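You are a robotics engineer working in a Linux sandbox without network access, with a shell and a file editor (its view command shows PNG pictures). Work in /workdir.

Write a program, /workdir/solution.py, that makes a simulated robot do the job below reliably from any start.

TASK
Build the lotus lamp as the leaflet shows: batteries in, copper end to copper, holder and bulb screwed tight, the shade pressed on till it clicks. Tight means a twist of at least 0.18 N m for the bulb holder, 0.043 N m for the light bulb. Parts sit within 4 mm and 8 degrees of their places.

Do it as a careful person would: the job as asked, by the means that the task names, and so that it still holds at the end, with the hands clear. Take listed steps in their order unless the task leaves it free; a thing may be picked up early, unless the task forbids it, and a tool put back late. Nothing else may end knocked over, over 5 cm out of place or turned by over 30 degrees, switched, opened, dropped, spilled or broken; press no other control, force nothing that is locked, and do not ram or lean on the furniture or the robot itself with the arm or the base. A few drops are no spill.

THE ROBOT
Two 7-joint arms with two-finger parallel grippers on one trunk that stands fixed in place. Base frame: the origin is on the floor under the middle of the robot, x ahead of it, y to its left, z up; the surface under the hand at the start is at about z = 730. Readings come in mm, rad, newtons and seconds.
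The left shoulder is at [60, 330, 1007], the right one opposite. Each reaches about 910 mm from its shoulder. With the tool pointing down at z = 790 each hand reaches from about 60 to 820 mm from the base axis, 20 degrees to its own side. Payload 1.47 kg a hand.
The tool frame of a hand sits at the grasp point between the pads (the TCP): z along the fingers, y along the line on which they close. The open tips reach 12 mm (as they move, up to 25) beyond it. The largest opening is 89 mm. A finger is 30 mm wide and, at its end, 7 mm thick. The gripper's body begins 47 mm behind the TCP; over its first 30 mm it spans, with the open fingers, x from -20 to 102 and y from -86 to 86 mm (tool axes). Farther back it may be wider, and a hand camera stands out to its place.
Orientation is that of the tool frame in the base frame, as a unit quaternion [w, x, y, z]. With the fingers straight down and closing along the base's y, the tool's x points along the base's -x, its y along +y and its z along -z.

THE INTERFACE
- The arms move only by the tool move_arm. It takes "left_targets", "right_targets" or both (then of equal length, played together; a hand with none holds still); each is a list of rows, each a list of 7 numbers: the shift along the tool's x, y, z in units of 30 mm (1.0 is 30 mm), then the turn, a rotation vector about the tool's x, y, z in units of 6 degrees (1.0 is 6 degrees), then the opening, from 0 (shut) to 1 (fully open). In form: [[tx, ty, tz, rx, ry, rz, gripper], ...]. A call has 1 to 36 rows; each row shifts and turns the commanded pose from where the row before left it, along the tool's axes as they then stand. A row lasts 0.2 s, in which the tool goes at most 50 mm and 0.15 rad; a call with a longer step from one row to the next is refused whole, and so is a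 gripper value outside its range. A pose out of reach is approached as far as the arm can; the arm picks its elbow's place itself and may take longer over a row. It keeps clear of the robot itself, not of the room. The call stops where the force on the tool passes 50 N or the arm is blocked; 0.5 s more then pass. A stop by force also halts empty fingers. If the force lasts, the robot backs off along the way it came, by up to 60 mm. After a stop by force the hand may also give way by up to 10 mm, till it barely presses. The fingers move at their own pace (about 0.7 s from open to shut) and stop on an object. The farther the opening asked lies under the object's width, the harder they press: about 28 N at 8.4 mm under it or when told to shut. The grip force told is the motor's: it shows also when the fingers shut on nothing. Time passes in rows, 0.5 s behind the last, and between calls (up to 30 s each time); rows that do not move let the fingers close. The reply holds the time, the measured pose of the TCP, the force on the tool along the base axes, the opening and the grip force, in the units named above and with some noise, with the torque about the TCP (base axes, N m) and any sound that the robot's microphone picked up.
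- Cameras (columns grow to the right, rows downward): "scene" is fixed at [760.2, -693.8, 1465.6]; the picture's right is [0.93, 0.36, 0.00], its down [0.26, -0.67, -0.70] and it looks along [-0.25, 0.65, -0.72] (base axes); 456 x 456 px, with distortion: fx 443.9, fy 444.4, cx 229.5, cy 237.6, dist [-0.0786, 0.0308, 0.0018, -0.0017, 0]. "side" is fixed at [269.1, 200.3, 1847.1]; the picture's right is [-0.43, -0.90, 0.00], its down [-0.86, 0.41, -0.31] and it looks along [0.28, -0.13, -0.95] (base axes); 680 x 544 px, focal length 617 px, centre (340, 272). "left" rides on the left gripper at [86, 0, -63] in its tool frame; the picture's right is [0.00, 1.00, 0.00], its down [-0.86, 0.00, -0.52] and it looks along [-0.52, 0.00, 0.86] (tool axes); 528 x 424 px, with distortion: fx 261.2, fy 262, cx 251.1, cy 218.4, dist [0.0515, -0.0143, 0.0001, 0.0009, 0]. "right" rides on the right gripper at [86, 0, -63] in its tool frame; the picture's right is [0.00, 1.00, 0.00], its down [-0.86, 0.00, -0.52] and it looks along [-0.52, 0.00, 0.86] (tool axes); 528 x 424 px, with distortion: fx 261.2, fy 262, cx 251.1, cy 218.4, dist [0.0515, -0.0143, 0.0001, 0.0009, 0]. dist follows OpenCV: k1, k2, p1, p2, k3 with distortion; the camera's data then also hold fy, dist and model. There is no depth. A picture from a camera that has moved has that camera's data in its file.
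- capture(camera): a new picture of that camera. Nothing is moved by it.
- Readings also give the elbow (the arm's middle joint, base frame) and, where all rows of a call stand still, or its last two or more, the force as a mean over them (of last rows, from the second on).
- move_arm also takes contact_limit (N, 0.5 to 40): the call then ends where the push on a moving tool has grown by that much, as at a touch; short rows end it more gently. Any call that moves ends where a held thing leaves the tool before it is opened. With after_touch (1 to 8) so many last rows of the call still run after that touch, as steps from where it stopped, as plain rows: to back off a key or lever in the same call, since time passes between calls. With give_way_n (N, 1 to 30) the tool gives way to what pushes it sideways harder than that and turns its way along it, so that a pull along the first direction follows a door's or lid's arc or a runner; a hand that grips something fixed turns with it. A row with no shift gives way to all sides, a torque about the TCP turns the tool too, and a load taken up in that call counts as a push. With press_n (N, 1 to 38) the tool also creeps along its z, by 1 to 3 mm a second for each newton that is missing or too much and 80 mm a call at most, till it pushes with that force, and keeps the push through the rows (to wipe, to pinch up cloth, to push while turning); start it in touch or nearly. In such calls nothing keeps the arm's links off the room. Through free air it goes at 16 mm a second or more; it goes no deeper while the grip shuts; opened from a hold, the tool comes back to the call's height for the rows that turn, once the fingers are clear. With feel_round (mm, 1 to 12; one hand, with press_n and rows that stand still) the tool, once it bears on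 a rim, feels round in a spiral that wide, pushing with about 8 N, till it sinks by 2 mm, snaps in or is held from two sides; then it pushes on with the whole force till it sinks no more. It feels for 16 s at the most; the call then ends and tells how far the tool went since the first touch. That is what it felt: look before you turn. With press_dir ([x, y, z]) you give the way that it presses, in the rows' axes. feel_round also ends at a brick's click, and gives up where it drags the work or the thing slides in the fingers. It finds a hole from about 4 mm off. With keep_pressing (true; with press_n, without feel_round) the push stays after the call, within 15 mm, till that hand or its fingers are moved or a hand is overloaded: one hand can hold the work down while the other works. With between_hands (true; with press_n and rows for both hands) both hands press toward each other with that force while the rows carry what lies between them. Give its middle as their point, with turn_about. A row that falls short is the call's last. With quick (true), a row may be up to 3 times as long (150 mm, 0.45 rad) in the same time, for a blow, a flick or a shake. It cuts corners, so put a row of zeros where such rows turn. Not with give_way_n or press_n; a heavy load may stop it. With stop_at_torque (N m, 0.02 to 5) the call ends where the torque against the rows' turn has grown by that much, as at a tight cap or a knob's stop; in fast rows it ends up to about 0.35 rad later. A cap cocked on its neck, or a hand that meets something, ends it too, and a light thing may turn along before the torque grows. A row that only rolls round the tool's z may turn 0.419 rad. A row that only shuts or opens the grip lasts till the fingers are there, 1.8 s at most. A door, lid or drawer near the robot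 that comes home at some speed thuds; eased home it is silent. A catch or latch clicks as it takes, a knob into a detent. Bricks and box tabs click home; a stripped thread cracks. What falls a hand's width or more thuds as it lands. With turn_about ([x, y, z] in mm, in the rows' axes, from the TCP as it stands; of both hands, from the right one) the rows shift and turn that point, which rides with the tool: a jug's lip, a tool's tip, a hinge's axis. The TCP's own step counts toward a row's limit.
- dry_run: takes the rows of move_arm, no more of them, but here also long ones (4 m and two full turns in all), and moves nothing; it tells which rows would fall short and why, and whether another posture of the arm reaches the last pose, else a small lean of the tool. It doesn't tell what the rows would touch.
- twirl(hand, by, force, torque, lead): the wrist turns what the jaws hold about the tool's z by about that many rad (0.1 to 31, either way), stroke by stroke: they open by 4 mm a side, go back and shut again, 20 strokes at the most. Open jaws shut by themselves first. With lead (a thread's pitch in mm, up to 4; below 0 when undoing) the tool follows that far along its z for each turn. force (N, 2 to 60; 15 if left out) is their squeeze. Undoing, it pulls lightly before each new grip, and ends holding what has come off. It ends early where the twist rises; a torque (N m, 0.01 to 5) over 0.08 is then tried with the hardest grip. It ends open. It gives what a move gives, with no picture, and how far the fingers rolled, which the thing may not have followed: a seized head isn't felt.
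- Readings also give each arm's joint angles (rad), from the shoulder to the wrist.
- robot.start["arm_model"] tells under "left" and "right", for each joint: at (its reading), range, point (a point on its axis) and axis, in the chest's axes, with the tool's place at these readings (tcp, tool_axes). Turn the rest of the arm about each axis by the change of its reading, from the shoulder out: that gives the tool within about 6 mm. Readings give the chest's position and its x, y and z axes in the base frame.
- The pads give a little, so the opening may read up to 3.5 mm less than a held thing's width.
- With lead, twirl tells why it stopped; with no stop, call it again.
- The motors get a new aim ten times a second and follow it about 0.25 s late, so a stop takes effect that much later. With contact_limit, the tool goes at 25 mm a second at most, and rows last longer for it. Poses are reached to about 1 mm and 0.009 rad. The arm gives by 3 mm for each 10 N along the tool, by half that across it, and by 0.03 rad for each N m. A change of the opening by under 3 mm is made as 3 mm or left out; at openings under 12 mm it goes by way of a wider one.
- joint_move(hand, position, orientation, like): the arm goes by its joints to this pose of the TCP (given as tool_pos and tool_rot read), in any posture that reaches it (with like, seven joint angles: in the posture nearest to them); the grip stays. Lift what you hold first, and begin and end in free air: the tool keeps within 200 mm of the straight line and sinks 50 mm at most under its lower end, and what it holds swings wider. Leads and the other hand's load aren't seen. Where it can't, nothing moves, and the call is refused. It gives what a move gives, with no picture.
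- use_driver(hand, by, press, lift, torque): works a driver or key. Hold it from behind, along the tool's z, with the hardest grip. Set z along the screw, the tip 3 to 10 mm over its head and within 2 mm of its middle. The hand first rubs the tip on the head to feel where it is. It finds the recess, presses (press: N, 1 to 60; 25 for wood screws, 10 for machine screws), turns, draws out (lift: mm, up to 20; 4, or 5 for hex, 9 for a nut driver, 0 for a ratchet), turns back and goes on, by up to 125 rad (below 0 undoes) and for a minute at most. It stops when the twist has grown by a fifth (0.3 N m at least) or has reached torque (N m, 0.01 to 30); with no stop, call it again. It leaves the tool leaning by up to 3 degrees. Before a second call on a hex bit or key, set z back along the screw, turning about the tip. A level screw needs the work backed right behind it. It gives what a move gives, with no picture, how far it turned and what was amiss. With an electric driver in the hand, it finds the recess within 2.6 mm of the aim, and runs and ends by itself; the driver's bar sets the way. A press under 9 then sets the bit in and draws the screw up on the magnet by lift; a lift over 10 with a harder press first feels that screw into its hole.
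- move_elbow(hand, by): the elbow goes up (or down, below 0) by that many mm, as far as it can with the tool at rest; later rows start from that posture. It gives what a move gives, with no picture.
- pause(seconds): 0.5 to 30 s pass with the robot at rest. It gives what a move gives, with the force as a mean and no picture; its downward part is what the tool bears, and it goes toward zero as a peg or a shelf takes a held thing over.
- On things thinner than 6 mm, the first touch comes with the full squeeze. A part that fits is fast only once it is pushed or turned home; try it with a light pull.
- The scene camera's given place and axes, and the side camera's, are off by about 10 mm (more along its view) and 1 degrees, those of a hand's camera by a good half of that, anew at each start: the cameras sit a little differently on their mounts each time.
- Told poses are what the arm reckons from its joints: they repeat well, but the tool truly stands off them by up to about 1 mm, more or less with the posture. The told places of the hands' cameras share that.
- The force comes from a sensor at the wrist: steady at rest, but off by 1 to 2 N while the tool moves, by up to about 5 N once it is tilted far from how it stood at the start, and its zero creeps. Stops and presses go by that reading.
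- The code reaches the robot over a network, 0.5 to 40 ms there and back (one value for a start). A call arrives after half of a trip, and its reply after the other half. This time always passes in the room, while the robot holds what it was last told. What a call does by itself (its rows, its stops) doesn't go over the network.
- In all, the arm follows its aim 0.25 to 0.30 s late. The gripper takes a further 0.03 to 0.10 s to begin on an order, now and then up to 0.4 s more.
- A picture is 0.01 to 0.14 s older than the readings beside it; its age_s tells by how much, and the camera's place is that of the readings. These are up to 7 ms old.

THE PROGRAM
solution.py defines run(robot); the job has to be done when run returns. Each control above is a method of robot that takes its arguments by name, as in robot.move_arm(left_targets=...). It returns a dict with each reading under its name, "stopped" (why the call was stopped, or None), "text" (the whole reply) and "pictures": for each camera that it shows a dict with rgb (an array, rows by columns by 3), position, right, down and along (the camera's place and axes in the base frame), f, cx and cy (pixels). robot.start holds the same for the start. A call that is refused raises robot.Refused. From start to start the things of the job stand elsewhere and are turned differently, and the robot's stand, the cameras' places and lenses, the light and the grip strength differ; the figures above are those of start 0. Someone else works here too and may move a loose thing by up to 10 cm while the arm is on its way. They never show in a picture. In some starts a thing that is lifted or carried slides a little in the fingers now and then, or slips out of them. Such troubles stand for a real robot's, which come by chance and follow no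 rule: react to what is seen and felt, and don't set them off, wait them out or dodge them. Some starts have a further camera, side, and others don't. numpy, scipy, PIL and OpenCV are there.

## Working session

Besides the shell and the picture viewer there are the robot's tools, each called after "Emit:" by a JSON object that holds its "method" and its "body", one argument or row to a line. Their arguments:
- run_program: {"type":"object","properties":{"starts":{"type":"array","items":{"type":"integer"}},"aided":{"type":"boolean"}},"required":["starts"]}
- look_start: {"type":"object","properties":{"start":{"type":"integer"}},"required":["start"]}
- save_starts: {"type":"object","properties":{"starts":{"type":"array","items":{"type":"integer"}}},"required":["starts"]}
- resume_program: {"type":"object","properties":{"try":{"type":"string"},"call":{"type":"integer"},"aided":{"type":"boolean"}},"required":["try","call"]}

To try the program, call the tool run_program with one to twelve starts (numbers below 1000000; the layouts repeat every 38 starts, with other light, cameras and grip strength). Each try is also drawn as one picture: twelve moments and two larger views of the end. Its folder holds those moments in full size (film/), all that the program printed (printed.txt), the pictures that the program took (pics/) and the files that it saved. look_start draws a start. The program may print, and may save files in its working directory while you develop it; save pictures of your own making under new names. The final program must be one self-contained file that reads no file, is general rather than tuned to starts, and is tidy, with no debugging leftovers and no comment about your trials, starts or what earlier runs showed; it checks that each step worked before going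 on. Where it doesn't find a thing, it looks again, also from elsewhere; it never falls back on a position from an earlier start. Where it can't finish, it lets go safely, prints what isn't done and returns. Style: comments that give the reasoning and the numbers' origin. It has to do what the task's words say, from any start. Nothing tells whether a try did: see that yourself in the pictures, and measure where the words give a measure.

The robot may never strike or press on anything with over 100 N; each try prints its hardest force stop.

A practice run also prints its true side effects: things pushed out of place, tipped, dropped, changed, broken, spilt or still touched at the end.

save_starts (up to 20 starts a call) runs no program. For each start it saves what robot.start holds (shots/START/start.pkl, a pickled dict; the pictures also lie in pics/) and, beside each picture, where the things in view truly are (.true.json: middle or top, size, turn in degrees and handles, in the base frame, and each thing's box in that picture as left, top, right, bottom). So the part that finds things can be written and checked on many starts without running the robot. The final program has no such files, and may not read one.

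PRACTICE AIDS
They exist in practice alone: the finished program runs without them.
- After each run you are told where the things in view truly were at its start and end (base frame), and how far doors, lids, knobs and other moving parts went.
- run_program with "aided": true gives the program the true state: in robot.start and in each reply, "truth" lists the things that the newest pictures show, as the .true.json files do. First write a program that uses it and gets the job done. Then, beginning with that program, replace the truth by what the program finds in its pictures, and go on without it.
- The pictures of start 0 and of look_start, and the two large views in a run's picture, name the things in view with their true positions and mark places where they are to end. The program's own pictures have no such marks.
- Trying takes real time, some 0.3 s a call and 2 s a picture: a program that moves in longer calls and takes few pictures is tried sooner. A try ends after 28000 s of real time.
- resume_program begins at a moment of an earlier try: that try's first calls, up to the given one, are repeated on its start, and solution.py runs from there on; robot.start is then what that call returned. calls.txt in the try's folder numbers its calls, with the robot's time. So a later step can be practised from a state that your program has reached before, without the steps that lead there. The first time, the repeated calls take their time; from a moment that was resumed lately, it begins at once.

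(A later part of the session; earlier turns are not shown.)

View /workdir/tmp/a.png

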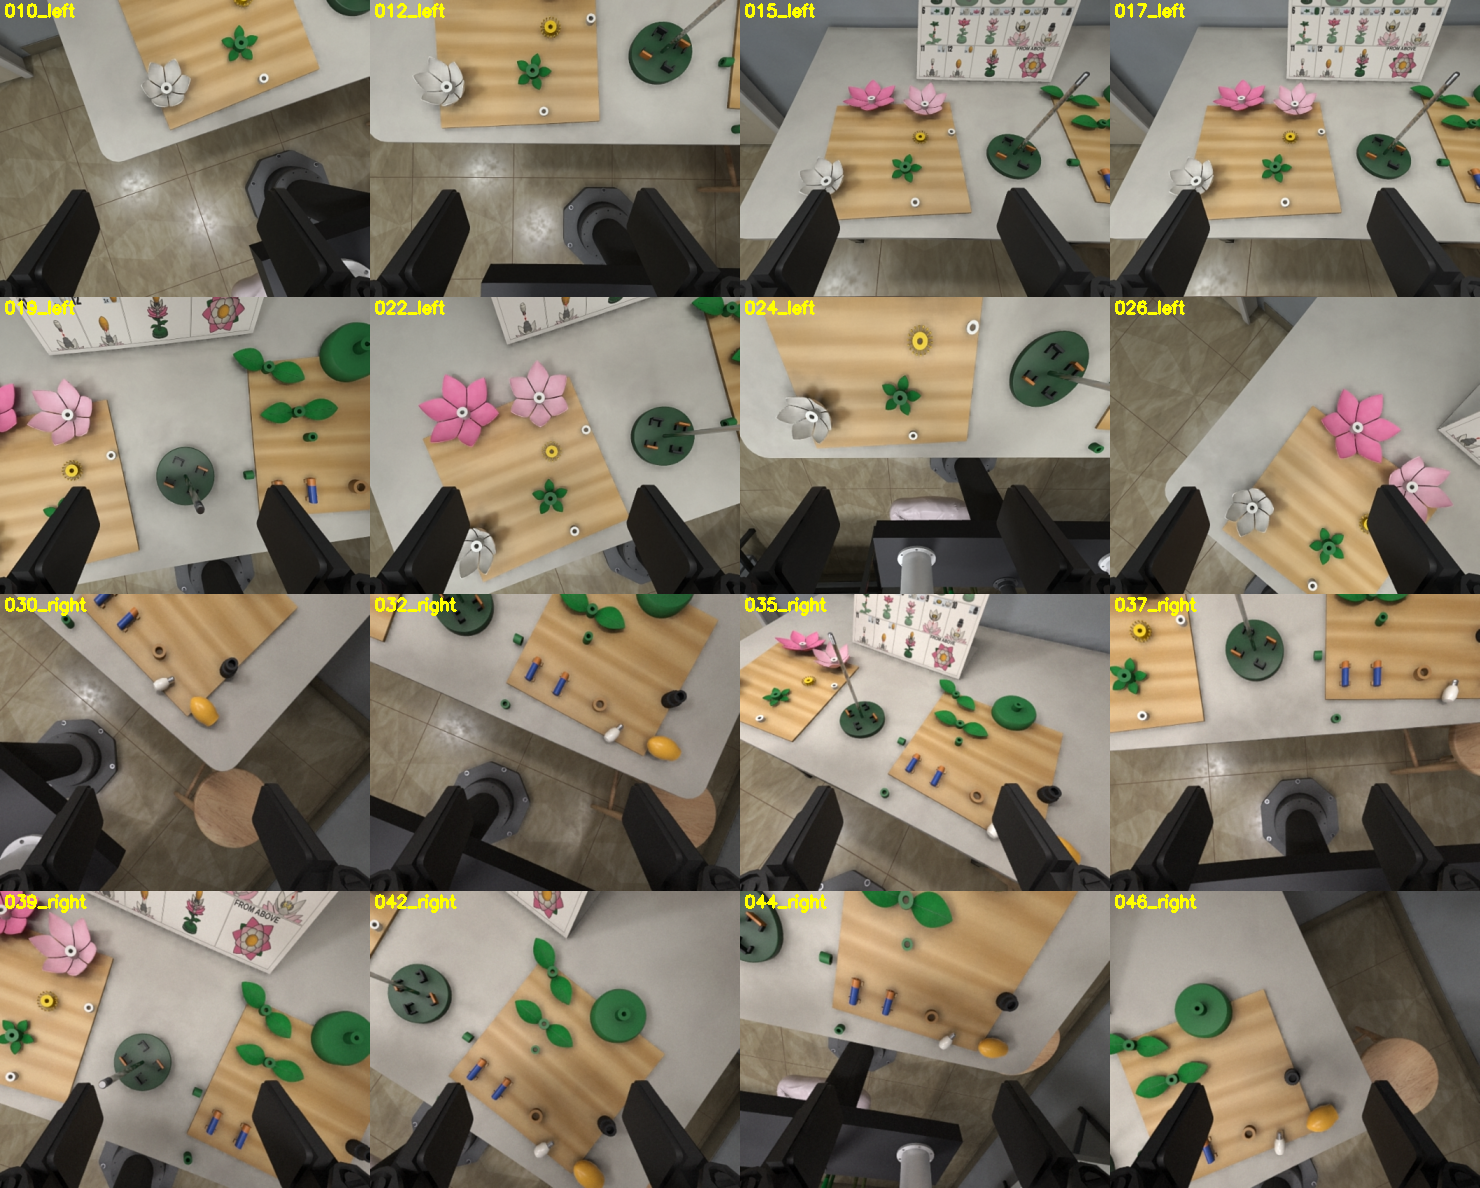

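```bash
cd /workdir && ls && ls src dev runs && cat src/a_base.py src/b_arm.py src/c_view.py src/dbg.py dev/s1.py
```

```text
ba.py
dev
fit0.py
geo.py
lay.py
leaf.py
leaf2.py
mont.py
ortho.py
pics
runs
shots
solution.py
src
start0
t1.py
tab.py
tmp
tru.py
zoomg.py
dev:
e1.py
e10.py
e11.py
e12.py
e13.py
e14.py
e15.py
e16.py
e17.py
e2.py
e3.py
e4.py
e5.py
e6.py
e7.py
e8.py
e9.py
lib0.py
lib1.py
lib2.py
s1.py

runs:
003_start5
004_start0
005_start0
006_start0
007_start0
008_start0
009_start0
009_start1
010_start0
010_start3
010_start8
011_start0
012_start0
013_start0
014_start0
015_start0
016_start0
017_start0
018_start0
019_start0
020_start27

src:
a_base.py
b_arm.py
c_view.py
dbg.py
import itertools

import cv2
import numpy as np
from scipy.optimize import least_squares
from scipy.spatial.transform import Rotation

UP = np.array([0.0, 0.0, 1.0])
TABLE = 730.0           # given height of the table top
BOARD = TABLE + 6       # the two parts boards are 6 mm thick
FULL_GAP = 88.8         # finger gap that the opening 1 reads


class Trouble(Exception):
    """A step did not go as planned; it can be tried again after a fresh look."""


class GiveUp(Exception):
    """The job cannot be finished."""


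# ---------------------------------------------------------------- geometry
# Poses are 4 x 4 matrices in the base frame, lengths are in mm, angles in degrees.

def unit(v):
    return v / np.maximum(np.linalg.norm(v, axis=-1, keepdims=True), 1e-9)


def wrap(angle, period=360.0):
    return (angle + period / 2) % period - period / 2


def bearing(v):
    return np.degrees(np.arctan2(v[1], v[0]))


def level(angle):
    """The level unit vector with that bearing."""
    return np.array([np.cos(np.radians(angle)), np.sin(np.radians(angle)), 0.0])


def turn(vector):
    """Rotation matrix of a rotation vector in degrees."""
    return cv2.Rodrigues(np.radians(np.array(vector, float)))[0]


def turn_vector(rot):
    return np.degrees(Rotation.from_matrix(rot).as_rotvec())


def swing(a, b):
    """Rotation vector of the shortest turn that takes direction a to direction b."""
    axis = np.cross(a, b)
    return unit(axis) * np.degrees(np.arctan2(np.linalg.norm(axis), a @ b))


def pose(position=(0, 0, 0), rot=np.eye(3)):
    result = np.eye(4)
    result[:3, :3], result[:3, 3] = rot, position
    return result


def shifted(frame, by):
    return pose(frame[:3, 3] + by, frame[:3, :3])


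def carry(frame, points):
    return points @ frame[:3, :3].T + frame[:3, 3]


inverse = np.linalg.inv
FINGERS_DOWN = np.diag([1.0, -1.0, -1.0])


def tool(yaw, lean=0.0):
    """Tool orientation with the camera side toward yaw and the fingers leaning toward that side."""
    return turn(UP * yaw) @ turn([0, -lean, 0]) @ FINGERS_DOWN


def split(rot):
    """A tool orientation as (swing of the fingers from straight down, yaw of the camera side)."""
    tip = swing(-UP, rot[:, 2])
    return tip, bearing(turn(-tip) @ rot[:, 0])


# ---------------------------------------------------------------- the arms

CAMERA = np.array([86.0, 0.0, -63.0])   # given place of a hand's camera in the tool frame
CAMERA_TILT = 31.0                      # it looks back toward the fingers by this much


class Arm:
    """One arm. Rows count from the commanded pose, so that pose is tracked here."""

    def __init__(self, robot, side):
        self.robot, self.side = robot, side
        self.sign = 1 if side == "left" else -1
        self.shoulder = np.array([60.0, 330.0 * self.sign, 1007.0])
        self.mount = np.zeros(6)        # how the camera sits off its told place
        self.heard = ""
        self.read(robot.start)
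        self.command, self.adrift = self.pose, False
        self.opening = min(1.0, self.gap / FULL_GAP)

    def read(self, reply):
        w, x, y, z = reply[self.side + "_tool_rot"]
        self.pose = pose(reply[self.side + "_tool_pos"], Rotation.from_quat([x, y, z, w]).as_matrix())
        self.force = np.array(reply[self.side + "_wrist_force"])
        self.gap = reply[self.side + "_finger_gap"]
        self.squeeze = reply[self.side + "_finger_force"]
        self.joints = np.degrees(reply[self.side + "_joint angles"])
        self.stopped = reply.get("stopped") or ""
        self.heard += " ".join(line for line in reply.get("text", "").splitlines() if "heard" in line)

    def heading(self, point):
        return bearing(point[:2] - self.shoulder[:2])

    def roll(self, goal):
        """About how far the last joint stands from the middle of its range of +-175 degrees."""
        return wrap(split(goal[:3, :3])[1] - self.heading(goal[:3, 3]))

    def stretch(self, goal):
        """Distance from shoulder to wrist (640 at most); the wrist is 247 up the tool and 76 beside it."""
        wrist = goal[:3, 3] - 247 * goal[:3, 2] - self.shoulder
        along = wrist @ goal[:3, 2]
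        return np.hypot(np.linalg.norm(wrist - along * goal[:3, 2]) - 76, along)

    def path(self, goals, step=45.0):
        """Poses, one a row, through the goals. The yaw takes the way round that the last joint allows."""
        at, (tip, yaw) = self.command[:3, 3], split(self.command[:3, :3])
        near = self.heading(at) + self.sign * self.joints[6]
        yaw = near + wrap(yaw - near)
        poses = []
        for goal in goals:
            to, (to_tip, to_yaw) = goal[:3, 3], split(goal[:3, :3])
            if abs(wrap(to_yaw - yaw)) < 25 and np.linalg.norm(to - at) < 150:
                to_yaw = yaw + wrap(to_yaw - yaw)
            else:
                to_yaw = self.heading(to) + self.roll(goal)
            angle = np.linalg.norm(to_tip - tip) + abs(to_yaw - yaw)
            count = int(max(np.linalg.norm(to - at) / step, angle / min(8.0, step))) + 1    # a row may turn 8.6
            for t in np.arange(1, count + 1) / count:
                rot = turn(tip + (to_tip - tip) * t) @ tool(yaw + (to_yaw - yaw) * t)
                poses.append(pose(at + (to - at) * t, rot))
            at, tip, yaw = to, to_tip, to_yaw
        return poses

    def rows(self, poses):
        steps = [inverse(a) @ b for a, b in zip([self.command] + poses, poses)]
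        rows = [np.r_[s[:3, 3] / 30, turn_vector(s[:3, :3]) / 6, self.opening] for s in steps]
        return {self.side + "_targets": np.round(rows, 6).tolist()}

    def can_reach(self, *goals):
        poses = self.path(goals)
        poses = poses[::-(len(poses) // 36 + 1)][::-1]
        return "every row is in reach" in self.robot.dry_run(**self.rows(poses))["text"]

    def run(self, poses, **options):
        for first in range(0, len(poses), 36):
            batch = poses[first:first + 36]
            self.read(self.robot.move_arm(**self.rows(batch), **options))
            self.command = batch[-1]
            if self.stopped:
                break

    def lose_track(self):
        self.command, self.adrift = self.pose, True

    def move(self, *goals, gap=None, step=45.0, free=True):
        """Goes through the goals and checks the arrival. free: the tool ends touching nothing."""
        if gap is not None:
            self.opening = min(1.0, gap / FULL_GAP)
        self.run(self.path(goals, step) + [goals[-1]])
        miss = inverse(self.command) @ self.pose
        far = np.linalg.norm(miss[:3, 3]) > 6 or np.linalg.norm(turn_vector(miss[:3, :3])) > 3
        if self.stopped or (far and not self.adrift):
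            self.lose_track()
            raise Trouble(f"the {self.side} hand did not arrive ({self.stopped or 'out of reach'})")
        if free:
            # The joints stick by about 0.5 mm, so one reading corrects only a third of the belief.
            share = 1.0 if self.adrift else 0.35
            self.command = self.command @ pose(miss[:3, 3] * share, turn(turn_vector(miss[:3, :3]) * share))
            self.adrift = False

    def touch(self, goal, limit, step=4.0):
        """Goes straight toward the goal; true if a push of that many newtons ended it early."""
        start = self.command[:3, 3]
        self.run(self.path([goal], step), contact_limit=limit)
        if not self.stopped:
            return False
        if "as much as was asked" not in self.stopped:
            self.lose_track()
            raise Trouble(f"the {self.side} hand was stopped ({self.stopped})")
        way = unit(goal[:3, 3] - start)
        self.command = pose(start + way * ((self.pose[:3, 3] - start) @ way), goal[:3, :3])
        return True

    def fingers(self, gap):
        self.opening = min(1.0, gap / FULL_GAP)
        self.run([self.command] * 3)

    def press(self, newtons, **options):
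        """Pushes straight down, however the tool stands."""
        self.run([self.command] * 2, press_n=newtons, press_dir=(-self.command[2, :3]).tolist(), **options)
        self.lose_track()

    def look(self):
        return View(self.robot.capture(camera=self.side)["pictures"][self.side], self)


# ---------------------------------------------------------------- pictures

class View:
    """A picture of a hand's camera with the camera's corrected place."""

    def __init__(self, picture, arm):
        self.rgb = np.ascontiguousarray(picture["rgb"], np.uint8)
        self.focal = np.array([picture["f"], picture.get("fy", picture["f"])], float)
        self.centre = np.array([picture["cx"], picture["cy"]], float)
        self.dist = np.array(picture.get("dist", [0] * 5), float)
        axes = Rotation.from_matrix(np.array([picture["right"], picture["down"], picture["along"]]).T)
        self.told = pose(picture["position"], axes.as_matrix())
        self.hand, self.gap = arm.pose, arm.gap
        self.correct(arm.mount)
        # Logarithms make contrast independent of the light's strength: brightness, red-green, yellow-blue.
        log = np.log(cv2.GaussianBlur(self.rgb.astype(np.float32), (0, 0), 0.6) + 16)
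        red, green, blue = cv2.split(log)
        self.tones = np.dstack([log.mean(2), 1.3 * (red - green), 1.3 * ((red + green) / 2 - blue)])

    def correct(self, mount):
        frame = self.told @ pose(mount[:3], turn(mount[3:]))
        self.eye, self.axes = frame[:3, 3], frame[:3, :3]

    def project(self, points):
        q = (points - self.eye) @ self.axes
        depth = np.maximum(q[..., 2], 1e-3)
        x, y = np.clip(q[..., 0] / depth, -2, 2), np.clip(q[..., 1] / depth, -2, 2)
        k1, k2, p1, p2, k3 = self.dist
        r = np.minimum(x * x + y * y, 3)
        bent = [x * k + 2 * p1 * x * y + p2 * (r + 2 * x * x), y * k + p1 * (r + 2 * y * y) + 2 * p2 * x * y]
        return np.stack(bent, -1) * self.focal + self.centre

    def rays(self, pixels):
        """Unit directions of these pixels in the camera's own axes."""
        flat = ((pixels - self.centre) / self.focal).reshape(-1, 1, 2)
        flat = cv2.undistortPoints(flat, np.eye(3), self.dist).reshape(-1, 2)
        return unit(np.c_[flat, np.ones(len(flat))])

    def sample(self, image, points):
        """Values of the image where a 2D array of points shows; 0 outside the picture."""
        return cv2.remap(image, self.project(points).astype(np.float32), None, cv2.INTER_LINEAR)


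import builtins, pickle, time
_log = open('log.txt', 'a')
np.set_printoptions(precision=2, suppress=True, linewidth=200)
def say(*a): builtins.print(*a, file=_log, flush=True)
_shots = []
_look = Arm.look
def look(self):
    pic = self.robot.capture(camera=self.side)["pictures"][self.side]
    _shots.append(dict(side=self.side, pose=self.pose, gap=self.gap, pic=pic))
    return View(pic, self)
Arm.look = look
def dump(): pickle.dump(_shots, open('shots.pkl', 'wb'))
def rest(arm): return pose([380, 60 + 370 * arm.sign, 1080], tool(0))
def survey_poses(arm):
    spots = [(430, 470, -50, 31), (430, 250, 0, 31), (400, 250, 0, 62), (430, 30, 50, 31), (690, 30, 10, 31), (690, 250, -20, 31), (690, 250, 0, 0), (690, 470, 20, 31)]
    for x, y, yaw, lean in spots:
        eye = np.array([x, 85 + y * arm.sign, 0.0]); rot = tool(arm.heading(eye) + yaw * arm.sign, lean)
        at = eye - rot @ CAMERA; at[2] = 1030
        yield pose(at, rot)
def run(robot):
    arms = [Arm(robot, s) for s in ('left', 'right')]
    for arm in arms:
        up = shifted(arm.pose, UP * (1080 - arm.pose[2, 3]))
        arm.move(up, pose(rest(arm)[:3, 3], up[:3, :3]), gap=FULL_GAP); say(arm.joints)
    for arm in arms: arm.move(rest(arm)); say(arm.joints)
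    for arm in arms:
        for g in survey_poses(arm):
            try: arm.move(g)
            except Trouble as e: say(e, g[:3, 3], arm.pose[:3, 3])
            arm.look(); say(arm.joints, arm.stretch(g))
        arm.move(rest(arm)); say('rest', arm.joints)
    dump()
```

```bash
cd /workdir && cat fit0.py && cat t1.py && cat ba.py && cat tru.py && cat mont.py
```

```text
import numpy as np, cv2, json, pickle
from scipy.spatial.transform import Rotation as Rot
np.set_printoptions(precision=2,suppress=True,linewidth=160)
EZ=np.array([0,0,1.])
def unit(v): return v/np.linalg.norm(v,axis=-1,keepdims=True)
def turn(v): return Rot.from_rotvec(v).as_matrix()
def rz(d): return turn(EZ*np.radians(d))
class View:
    def __init__(s,pic,x=np.zeros(6)):
        s.rgb=pic['rgb']; s.f=np.array([pic['f'],pic.get('fy',pic['f'])]); s.c=np.array([pic['cx'],pic['cy']]); s.dist=np.array(pic.get('dist',[0]*5),float)
        A=Rot.from_matrix(np.array([pic['right'],pic['down'],pic['along']]).T).as_matrix(); x=np.array(x)
        s.pos=np.array(pic['position'])+A@x[:3]; s.axes=A@turn(np.radians(x[3:]))
        l=np.log(cv2.GaussianBlur(s.rgb.astype(np.float32),(0,0),.6)+16)
        s.feat=np.dstack([l.mean(2),1.3*(l[...,0]-l[...,1]),1.3*((l[...,0]+l[...,1])/2-l[...,2])])
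    def project(s,P):
        q=(P-s.pos)@s.axes; z=np.maximum(q[...,2],1); x=q[...,0]/z; y=q[...,1]/z
        r=np.minimum(x*x+y*y,3); k1,k2,p1,p2,k3=s.dist; k=1+r*(k1+r*(k2+r*k3))
        return np.stack([x*k+2*p1*x*y+p2*(r+2*x*x),y*k+p1*(r+2*y*y)+2*p2*x*y],-1)*s.f+s.c
    def sample(s,img,P):
        uv=s.project(P).astype(np.float32)
        return cv2.remap(img,uv[...,0],uv[...,1],cv2.INTER_LINEAR,borderMode=cv2.BORDER_REPLICATE)
def load(f,x):
    c=json.load(open(f+'.json')); c['rgb']=cv2.imread(f+'.png')[...,::-1].copy(); return View(c,x)
def along(line,step):
    line=np.array(line,float); P=[];T=[]
    for a,b in zip(line[:-1],line[1:]):
        n=max(1,round(np.linalg.norm(b-a)/step)); t=(np.arange(n)[:,None]+.5)/n
        P.append(a+t*(b-a)); T.append(np.tile(unit(b-a),(n,1)))
    return np.vstack(P),np.vstack(T)
class Shape:
    def __init__(s,profile,rings=(),outline=None,fold=1,step=2.):
        s.profile=np.array(profile,float); s.fold=fold
        p,t=along(s.profile,step); a=np.arctan2(-t[:,0],t[:,1])
        d=np.diff(s.profile,axis=0); sa=np.arctan2(-d[:,0],d[:,1])
        for k in range(1,len(d)):
            if sa[k]>sa[k-1] and not any(np.allclose(s.profile[k],r) for r in rings):
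                m=np.arange(sa[k-1],sa[k],.08)[1:]; a=np.r_[a,m]; p=np.vstack([p,np.tile(s.profile[k],(len(m),1))])
        s.wall=np.c_[p,np.cos(a),np.sin(a)]
        P=[];T=[]
        for r,z in rings:
            w=np.linspace(0,2*np.pi,int(np.clip(2*np.pi*r/step,20,60)),endpoint=False)
            P.append(np.c_[r*np.cos(w),r*np.sin(w),0*w+z]); T.append(np.c_[-np.sin(w),np.cos(w),0*w])
        if outline is not None:
            p,t=along(outline,step*1.5); p=np.vstack([p,p*[1,-1,1]]); t=np.vstack([t,t*[1,-1,1]])
            for k in range(fold): R=rz(360*k/fold); P.append(p@R.T); T.append(t@R.T)
        s.P=np.vstack(P); s.T=np.vstack(T)
    def edges(s,eye):
        r,z,nr,nz=s.wall.T
        c=(r*nr-nz*(eye[2]-z))/np.maximum(nr*np.hypot(*eye[:2]),1e-6); ok=abs(c)<1
        w=np.arctan2(eye[1],eye[0])+np.r_[np.arccos(c[ok]),-np.arccos(c[ok])]; r,z,nr,nz=np.tile(s.wall[ok],(2,1)).T
        P=np.vstack([np.c_[r*np.cos(w),r*np.sin(w),z],s.P]); N=np.vstack([np.c_[nr*np.cos(w),nr*np.sin(w),nz],unit(np.cross(s.T,s.P-eye))])
        Q=P[:,None]+unit(eye-P)[:,None]*np.array([1,2,4,7,11,16,22,30.])[:,None]
        hid=(np.hypot(Q[...,0],Q[...,1])<np.interp(Q[...,2]+.05,s.profile[:,1],s.profile[:,0],0,0)-.2)&(Q[...,2]>s.profile[0,1]+.05)
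        ok=~hid.any(1)
        return P[ok],N[ok]
def measure(shape,views,p,R,reach):
    out=[]; k=np.linspace(-1,1,25)
    for v in views:
        P,N=shape.edges(R.T@(v.pos-p)); P=P@R.T+p; N=N@R.T
        px=np.linalg.norm(P.mean(0)-v.pos)/v.f[0]
        S=P[:,None]+N[:,None]*(k*reach)[:,None]
        g=np.linalg.norm(v.sample(v.feat,S+N[:,None]*px*.7)-v.sample(v.feat,S-N[:,None]*px*.7),axis=2)
        peak=np.zeros_like(g); peak[:,1:-1]=(g[:,1:-1]>=g[:,:-2])&(g[:,1:-1]>g[:,2:])
        j=np.clip(np.argmax(peak*np.sqrt(g)*np.exp(-k*k),1),1,23); i=np.arange(len(j))
        a,b,c=g[i,j-1],g[i,j],g[i,j+1]
        off=(k[j]+np.clip(.5*(a-c)/np.minimum(a-2*b+c,-1e-6),-.5,.5)/12)*reach
        uv=v.project(P); inside=(uv>2).all(1)&(uv<np.array(v.rgb.shape[1::-1])-3).all(1)
        out.append(np.c_[P,N,off,np.clip((b-.03)/.15,0,1)*peak[i,j]*inside,0*off+px])
    return np.vstack(out)
def fit(shape,views,p,R,reaches=(6,6,4,4,3,3,2,2,1.5,1.5)):
    p=np.array(p,float)
    for reach in reaches:
        M=measure(shape,views,p,R,reach); P,N,off,w=M[:,:3],M[:,3:6],M[:,6],M[:,7]
        c=P.mean(0); J=np.c_[N,np.cross(P-c,N)]; x=np.zeros(6)
        for it in range(4):
            W=w/(1+((off-J@x)/(reach/(2+it)))**2)
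            x=np.linalg.solve(J.T@(J*W[:,None])+np.diag([.3]*3+[60]*3),J.T@(W*off))
        D=turn(x[3:]); p=c+x[:3]+D@(p-c); R=D@R
    M=measure(shape,views,p,R,1.5)
    return p,R,(M[:,7]*np.exp(-.5*(M[:,6]/M[:,8])**2)).mean()
def draw(shape,v,p,R,half=50,S=4):
    P,N=shape.edges(R.T@(v.pos-p)); uv=v.project(P@R.T+p); c=uv.mean(0); 
    half=max(half,int(abs(uv-c).max())+5); S=200/half
    M=np.array([[S,0,200-S*c[0]],[0,S,200-S*c[1]]]); im=cv2.warpAffine(v.rgb[...,::-1].copy(),M,(400,400),flags=cv2.INTER_CUBIC)
    for q in uv: cv2.circle(im,tuple(int(a*8) for a in M@[*q,1]),8,(0,0,255),-1,cv2.LINE_AA,3)
    return im
def axis_frame(a):
    a=unit(np.array(a,float)); x=unit(np.cross([.3,.1,1.] if abs(a[2])<.9 else [0,1.,0],a)); return np.c_[x,np.cross(a,x),a]
def learn(make,q,sets,iters=12,reach=(3,3,2,2,2,2,1.5,1.5,1.5,1.5,1.5,1.5),prior=.5):
    """sets: list of [views,p,R]; q: shape parameters"""
    from scipy.spatial import cKDTree
    q=np.array(q,float)
    for it in range(iters):
        sh=make(q); rows=[]; n=len(q)+6*len(sets)
        shs=[make(q+np.eye(len(q))[k]*.05) for k in range(len(q))]
        for si,(views,p,R) in enumerate(sets):
            for v in views:
                M=measure(sh,[v],p,R,reach[it]); P,N=M[:,:3],M[:,3:6]; J=np.zeros((len(M),n))
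                J[:,len(q)+6*si:len(q)+6*si+6]=np.c_[N,np.cross(P-p,N)]
                for k,s2 in enumerate(shs):
                    P2=s2.edges(R.T@(v.pos-p))[0]@R.T+p; d,i=cKDTree(P2).query(P)
                    J[:,k]=np.where(d<.12,((P2[i]-P)*N).sum(1)/.05,0)
                rows.append(np.c_[J,M[:,6:8]])
        A=np.vstack(rows); J,off,w=A[:,:-2],A[:,-2],A[:,-1]; x=np.zeros(n)
        for k in range(4):
            W=w/(1+((off-J@x)/(reach[it]/(2+k)))**2); x=np.linalg.solve(J.T@(J*W[:,None])+np.diag([prior]*len(q)+([.3]*3+[60]*3)*len(sets)),J.T@(W*off))
        q+=x[:len(q)]
        for si,st in enumerate(sets):
            y=x[len(q)+6*si:][:6]; st[1]=st[1]+y[:3]; st[2]=turn(y[3:])@st[2]
    return q
X0=[-2.293,4.602,7.982,0.698,0.541,-0.063]
from fit0 import *
from mont import mont
L=lambda ns:[load(f'runs/016_start0/pics/{n}_right',X0) for n in ns]
bv=L([284,286,288,290,292]); sv=L([295,297,299,302,304])
def bulb(q): 
    pr=[(5,0),(q[0],2),(q[0],q[1]),(q[2],q[1]+.01),(q[3],q[4]),(q[5],q[6]),(q[7],q[8])]; return Shape(pr,[pr[3],pr[-1]])
def shade(q):
    pr=[(q[0],0),(q[1],8),(q[2],18),(q[3],30),(q[4],42),(q[5],52),(q[6],60),(3,q[7])]; return Shape(pr,[pr[0],(q[8],0)])
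sets=[[bv,np.array([436.5,-301,744]),axis_frame([45,-9,5])]]
q=learn(bulb,[6.8,14,7.5,11,24,12,35,7.5,45],sets); print(q,sets[0][1],sets[0][2][:,2])
ims=[draw(bulb(q),v,*sets[0][1:],half=30) for v in bv]
sets=[[sv,np.array([360,-342,752]),axis_frame([-36,-51,0])]]
q=learn(shade,[16,18.5,21.5,22.5,20,15,9,65,13],sets); print(q,sets[0][1],sets[0][2][:,2])
ims+=[draw(shade(q),v,*sets[0][1:]) for v in sv]
mont(ims,5,'tmp/a.png',.8)
import pickle,sys,numpy as np,cv2
from scipy.spatial.transform import Rotation as Rot
from scipy.optimize import least_squares
from scipy.sparse import lil_matrix
np.set_printoptions(precision=3,suppress=True,linewidth=150)
def q2R(q): return Rot.from_quat([q[1],q[2],q[3],q[0]]).as_matrix()
def Kof(c): return np.array([[c['f'],0,c['cx']],[0,c['fy'],c['cy']],[0,0,1]])
def load(run,h):
    return [e for e in pickle.load(open(f'runs/{run}/log.pkl','rb')) if e['hand']==h]
def nominal(L,h):
    ts=[];Rs=[]
    for e in L:
        c=e['pic']; p=np.array(e['last'][h+'_tool_pos']); R=q2R(e['last'][h+'_tool_rot'])
        ts.append(R.T@(c['position']-p)); Rs.append(R.T@np.array([c['right'],c['down'],c['along']]).T)
    return np.mean(ts,0),Rot.from_matrix(Rs).mean().as_matrix(),np.std(ts,0)
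def ba(run,h):
    L=load(run,h); t0,R0,sd=nominal(L,h)
    L=[e for e in L if e['tag']=='b']
    sift=cv2.SIFT_create(contrastThreshold=0.015)
    F=[]
    for e in L:
        c=e['pic']; g=cv2.cvtColor(c['rgb'],cv2.COLOR_RGB2GRAY)
        m=np.full(g.shape,255,np.uint8); m[260:,:170]=0; m[260:,340:]=0
        k,d=sift.detectAndCompute(g,m)
        uv=np.array([x.pt for x in k])-0.25
        n=cv2.undistortPoints(uv.reshape(-1,1,2),Kof(c),np.array(c['dist'],float)).reshape(-1,2)
        Rc=np.array([c['right'],c['down'],c['along']]).T; U,_,V=np.linalg.svd(Rc)
        F.append((np.c_[n,np.ones(len(n))],d,np.array(c['position']),U@V))
    pairs=[]
    bf=cv2.BFMatcher()
    for i in range(len(F)):
        for j in range(i):
            for a,b in bf.knnMatch(F[i][1],F[j][1],2):
                if a.distance<0.7*b.distance: pairs.append((i,j,*F[i][0][a.queryIdx],*F[j][0][a.trainIdx]))
    P=np.array(pairs); I=P[:,0].astype(int); J=P[:,1].astype(int)
    C=np.array([f[2] for f in F]); RR=np.array([f[3] for f in F])
    def res(x,full=False):
        dR=Rot.from_rotvec(np.radians(x[3:6])).as_matrix()
        c=C+RR@x[:3]; R=RR@dR
        a=np.einsum('nij,nj->ni',R[I],P[:,2:5]); b=np.einsum('nij,nj->ni',R[J],P[:,5:8])
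        a/=np.linalg.norm(a,axis=1)[:,None]; b/=np.linalg.norm(b,axis=1)[:,None]
        t=c[J]-c[I]; t/=np.linalg.norm(t,axis=1)[:,None]
        na=np.cross(t,a); nb=np.cross(t,b)
        return 261*np.einsum('ni,ni->n',na,b)/np.sqrt((na**2).sum(1)+(nb**2).sum(1))
    x=np.zeros(6)
    for sc in (5,2,0.7,0.3): s=least_squares(res,x,loss='cauchy',f_scale=sc); x=s.x
    r=res(x); ok=abs(r)<1
    cov=np.linalg.inv(s.jac.T@s.jac)*0.3**2
    t=t0+R0@x[:3]; R=R0@Rot.from_rotvec(np.radians(x[3:])).as_matrix()
    print(run,h,'nom',t0,'n',len(r),ok.sum(),'rms',r[ok].std().round(2),'x',x,'sd',np.sqrt(np.diag(cov)),'t',t)
    return t,R,t0,R0
if __name__=='__main__':
    out={}
    for a in sys.argv[1:]:
        run,h=a.split(':'); out[(run,h)]=ba(run,h)
    print(out[(run,h)][3], Rot.from_matrix(out[(run,h)][3]).as_euler('xyz',degrees=True))
    pickle.dump(out,open('tmp/ba.pkl','wb'))
import json,glob,pickle,numpy as np
def truth(s):
    th={}
    for f in glob.glob(f'/workdir/shots/{s%38}/pics/*.true.json'):
        for t in json.load(open(f))['things']: th[(t['name'],tuple(t['centre']))]=t
    return list(th.values())
import sys, cv2, numpy as np
def mont(imgs, cols, out, scale=1.0, labels=None):
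    imgs=[cv2.resize(i,None,fx=scale,fy=scale,interpolation=cv2.INTER_AREA if scale<1 else cv2.INTER_CUBIC) for i in imgs]
    h=max(i.shape[0] for i in imgs); w=max(i.shape[1] for i in imgs)
    rows=(len(imgs)+cols-1)//cols
    M=np.zeros((rows*h,cols*w,3),np.uint8)
    for k,i in enumerate(imgs):
        r,c=divmod(k,cols); M[r*h:r*h+i.shape[0],c*w:c*w+i.shape[1]]=i
        if labels: cv2.putText(M,str(labels[k]),(c*w+4,r*h+16),cv2.FONT_HERSHEY_SIMPLEX,0.55,(0,255,255),2)
    cv2.imwrite(out,M)
if __name__=='__main__':
    out=sys.argv[1]; cols=int(sys.argv[2]); scale=float(sys.argv[3]); fs=sys.argv[4:]
    mont([cv2.imread(f) for f in fs],cols,out,scale,[f.split('/')[-1][:-4] if 'shots' not in f else f.split('/')[1] for f in fs])
```

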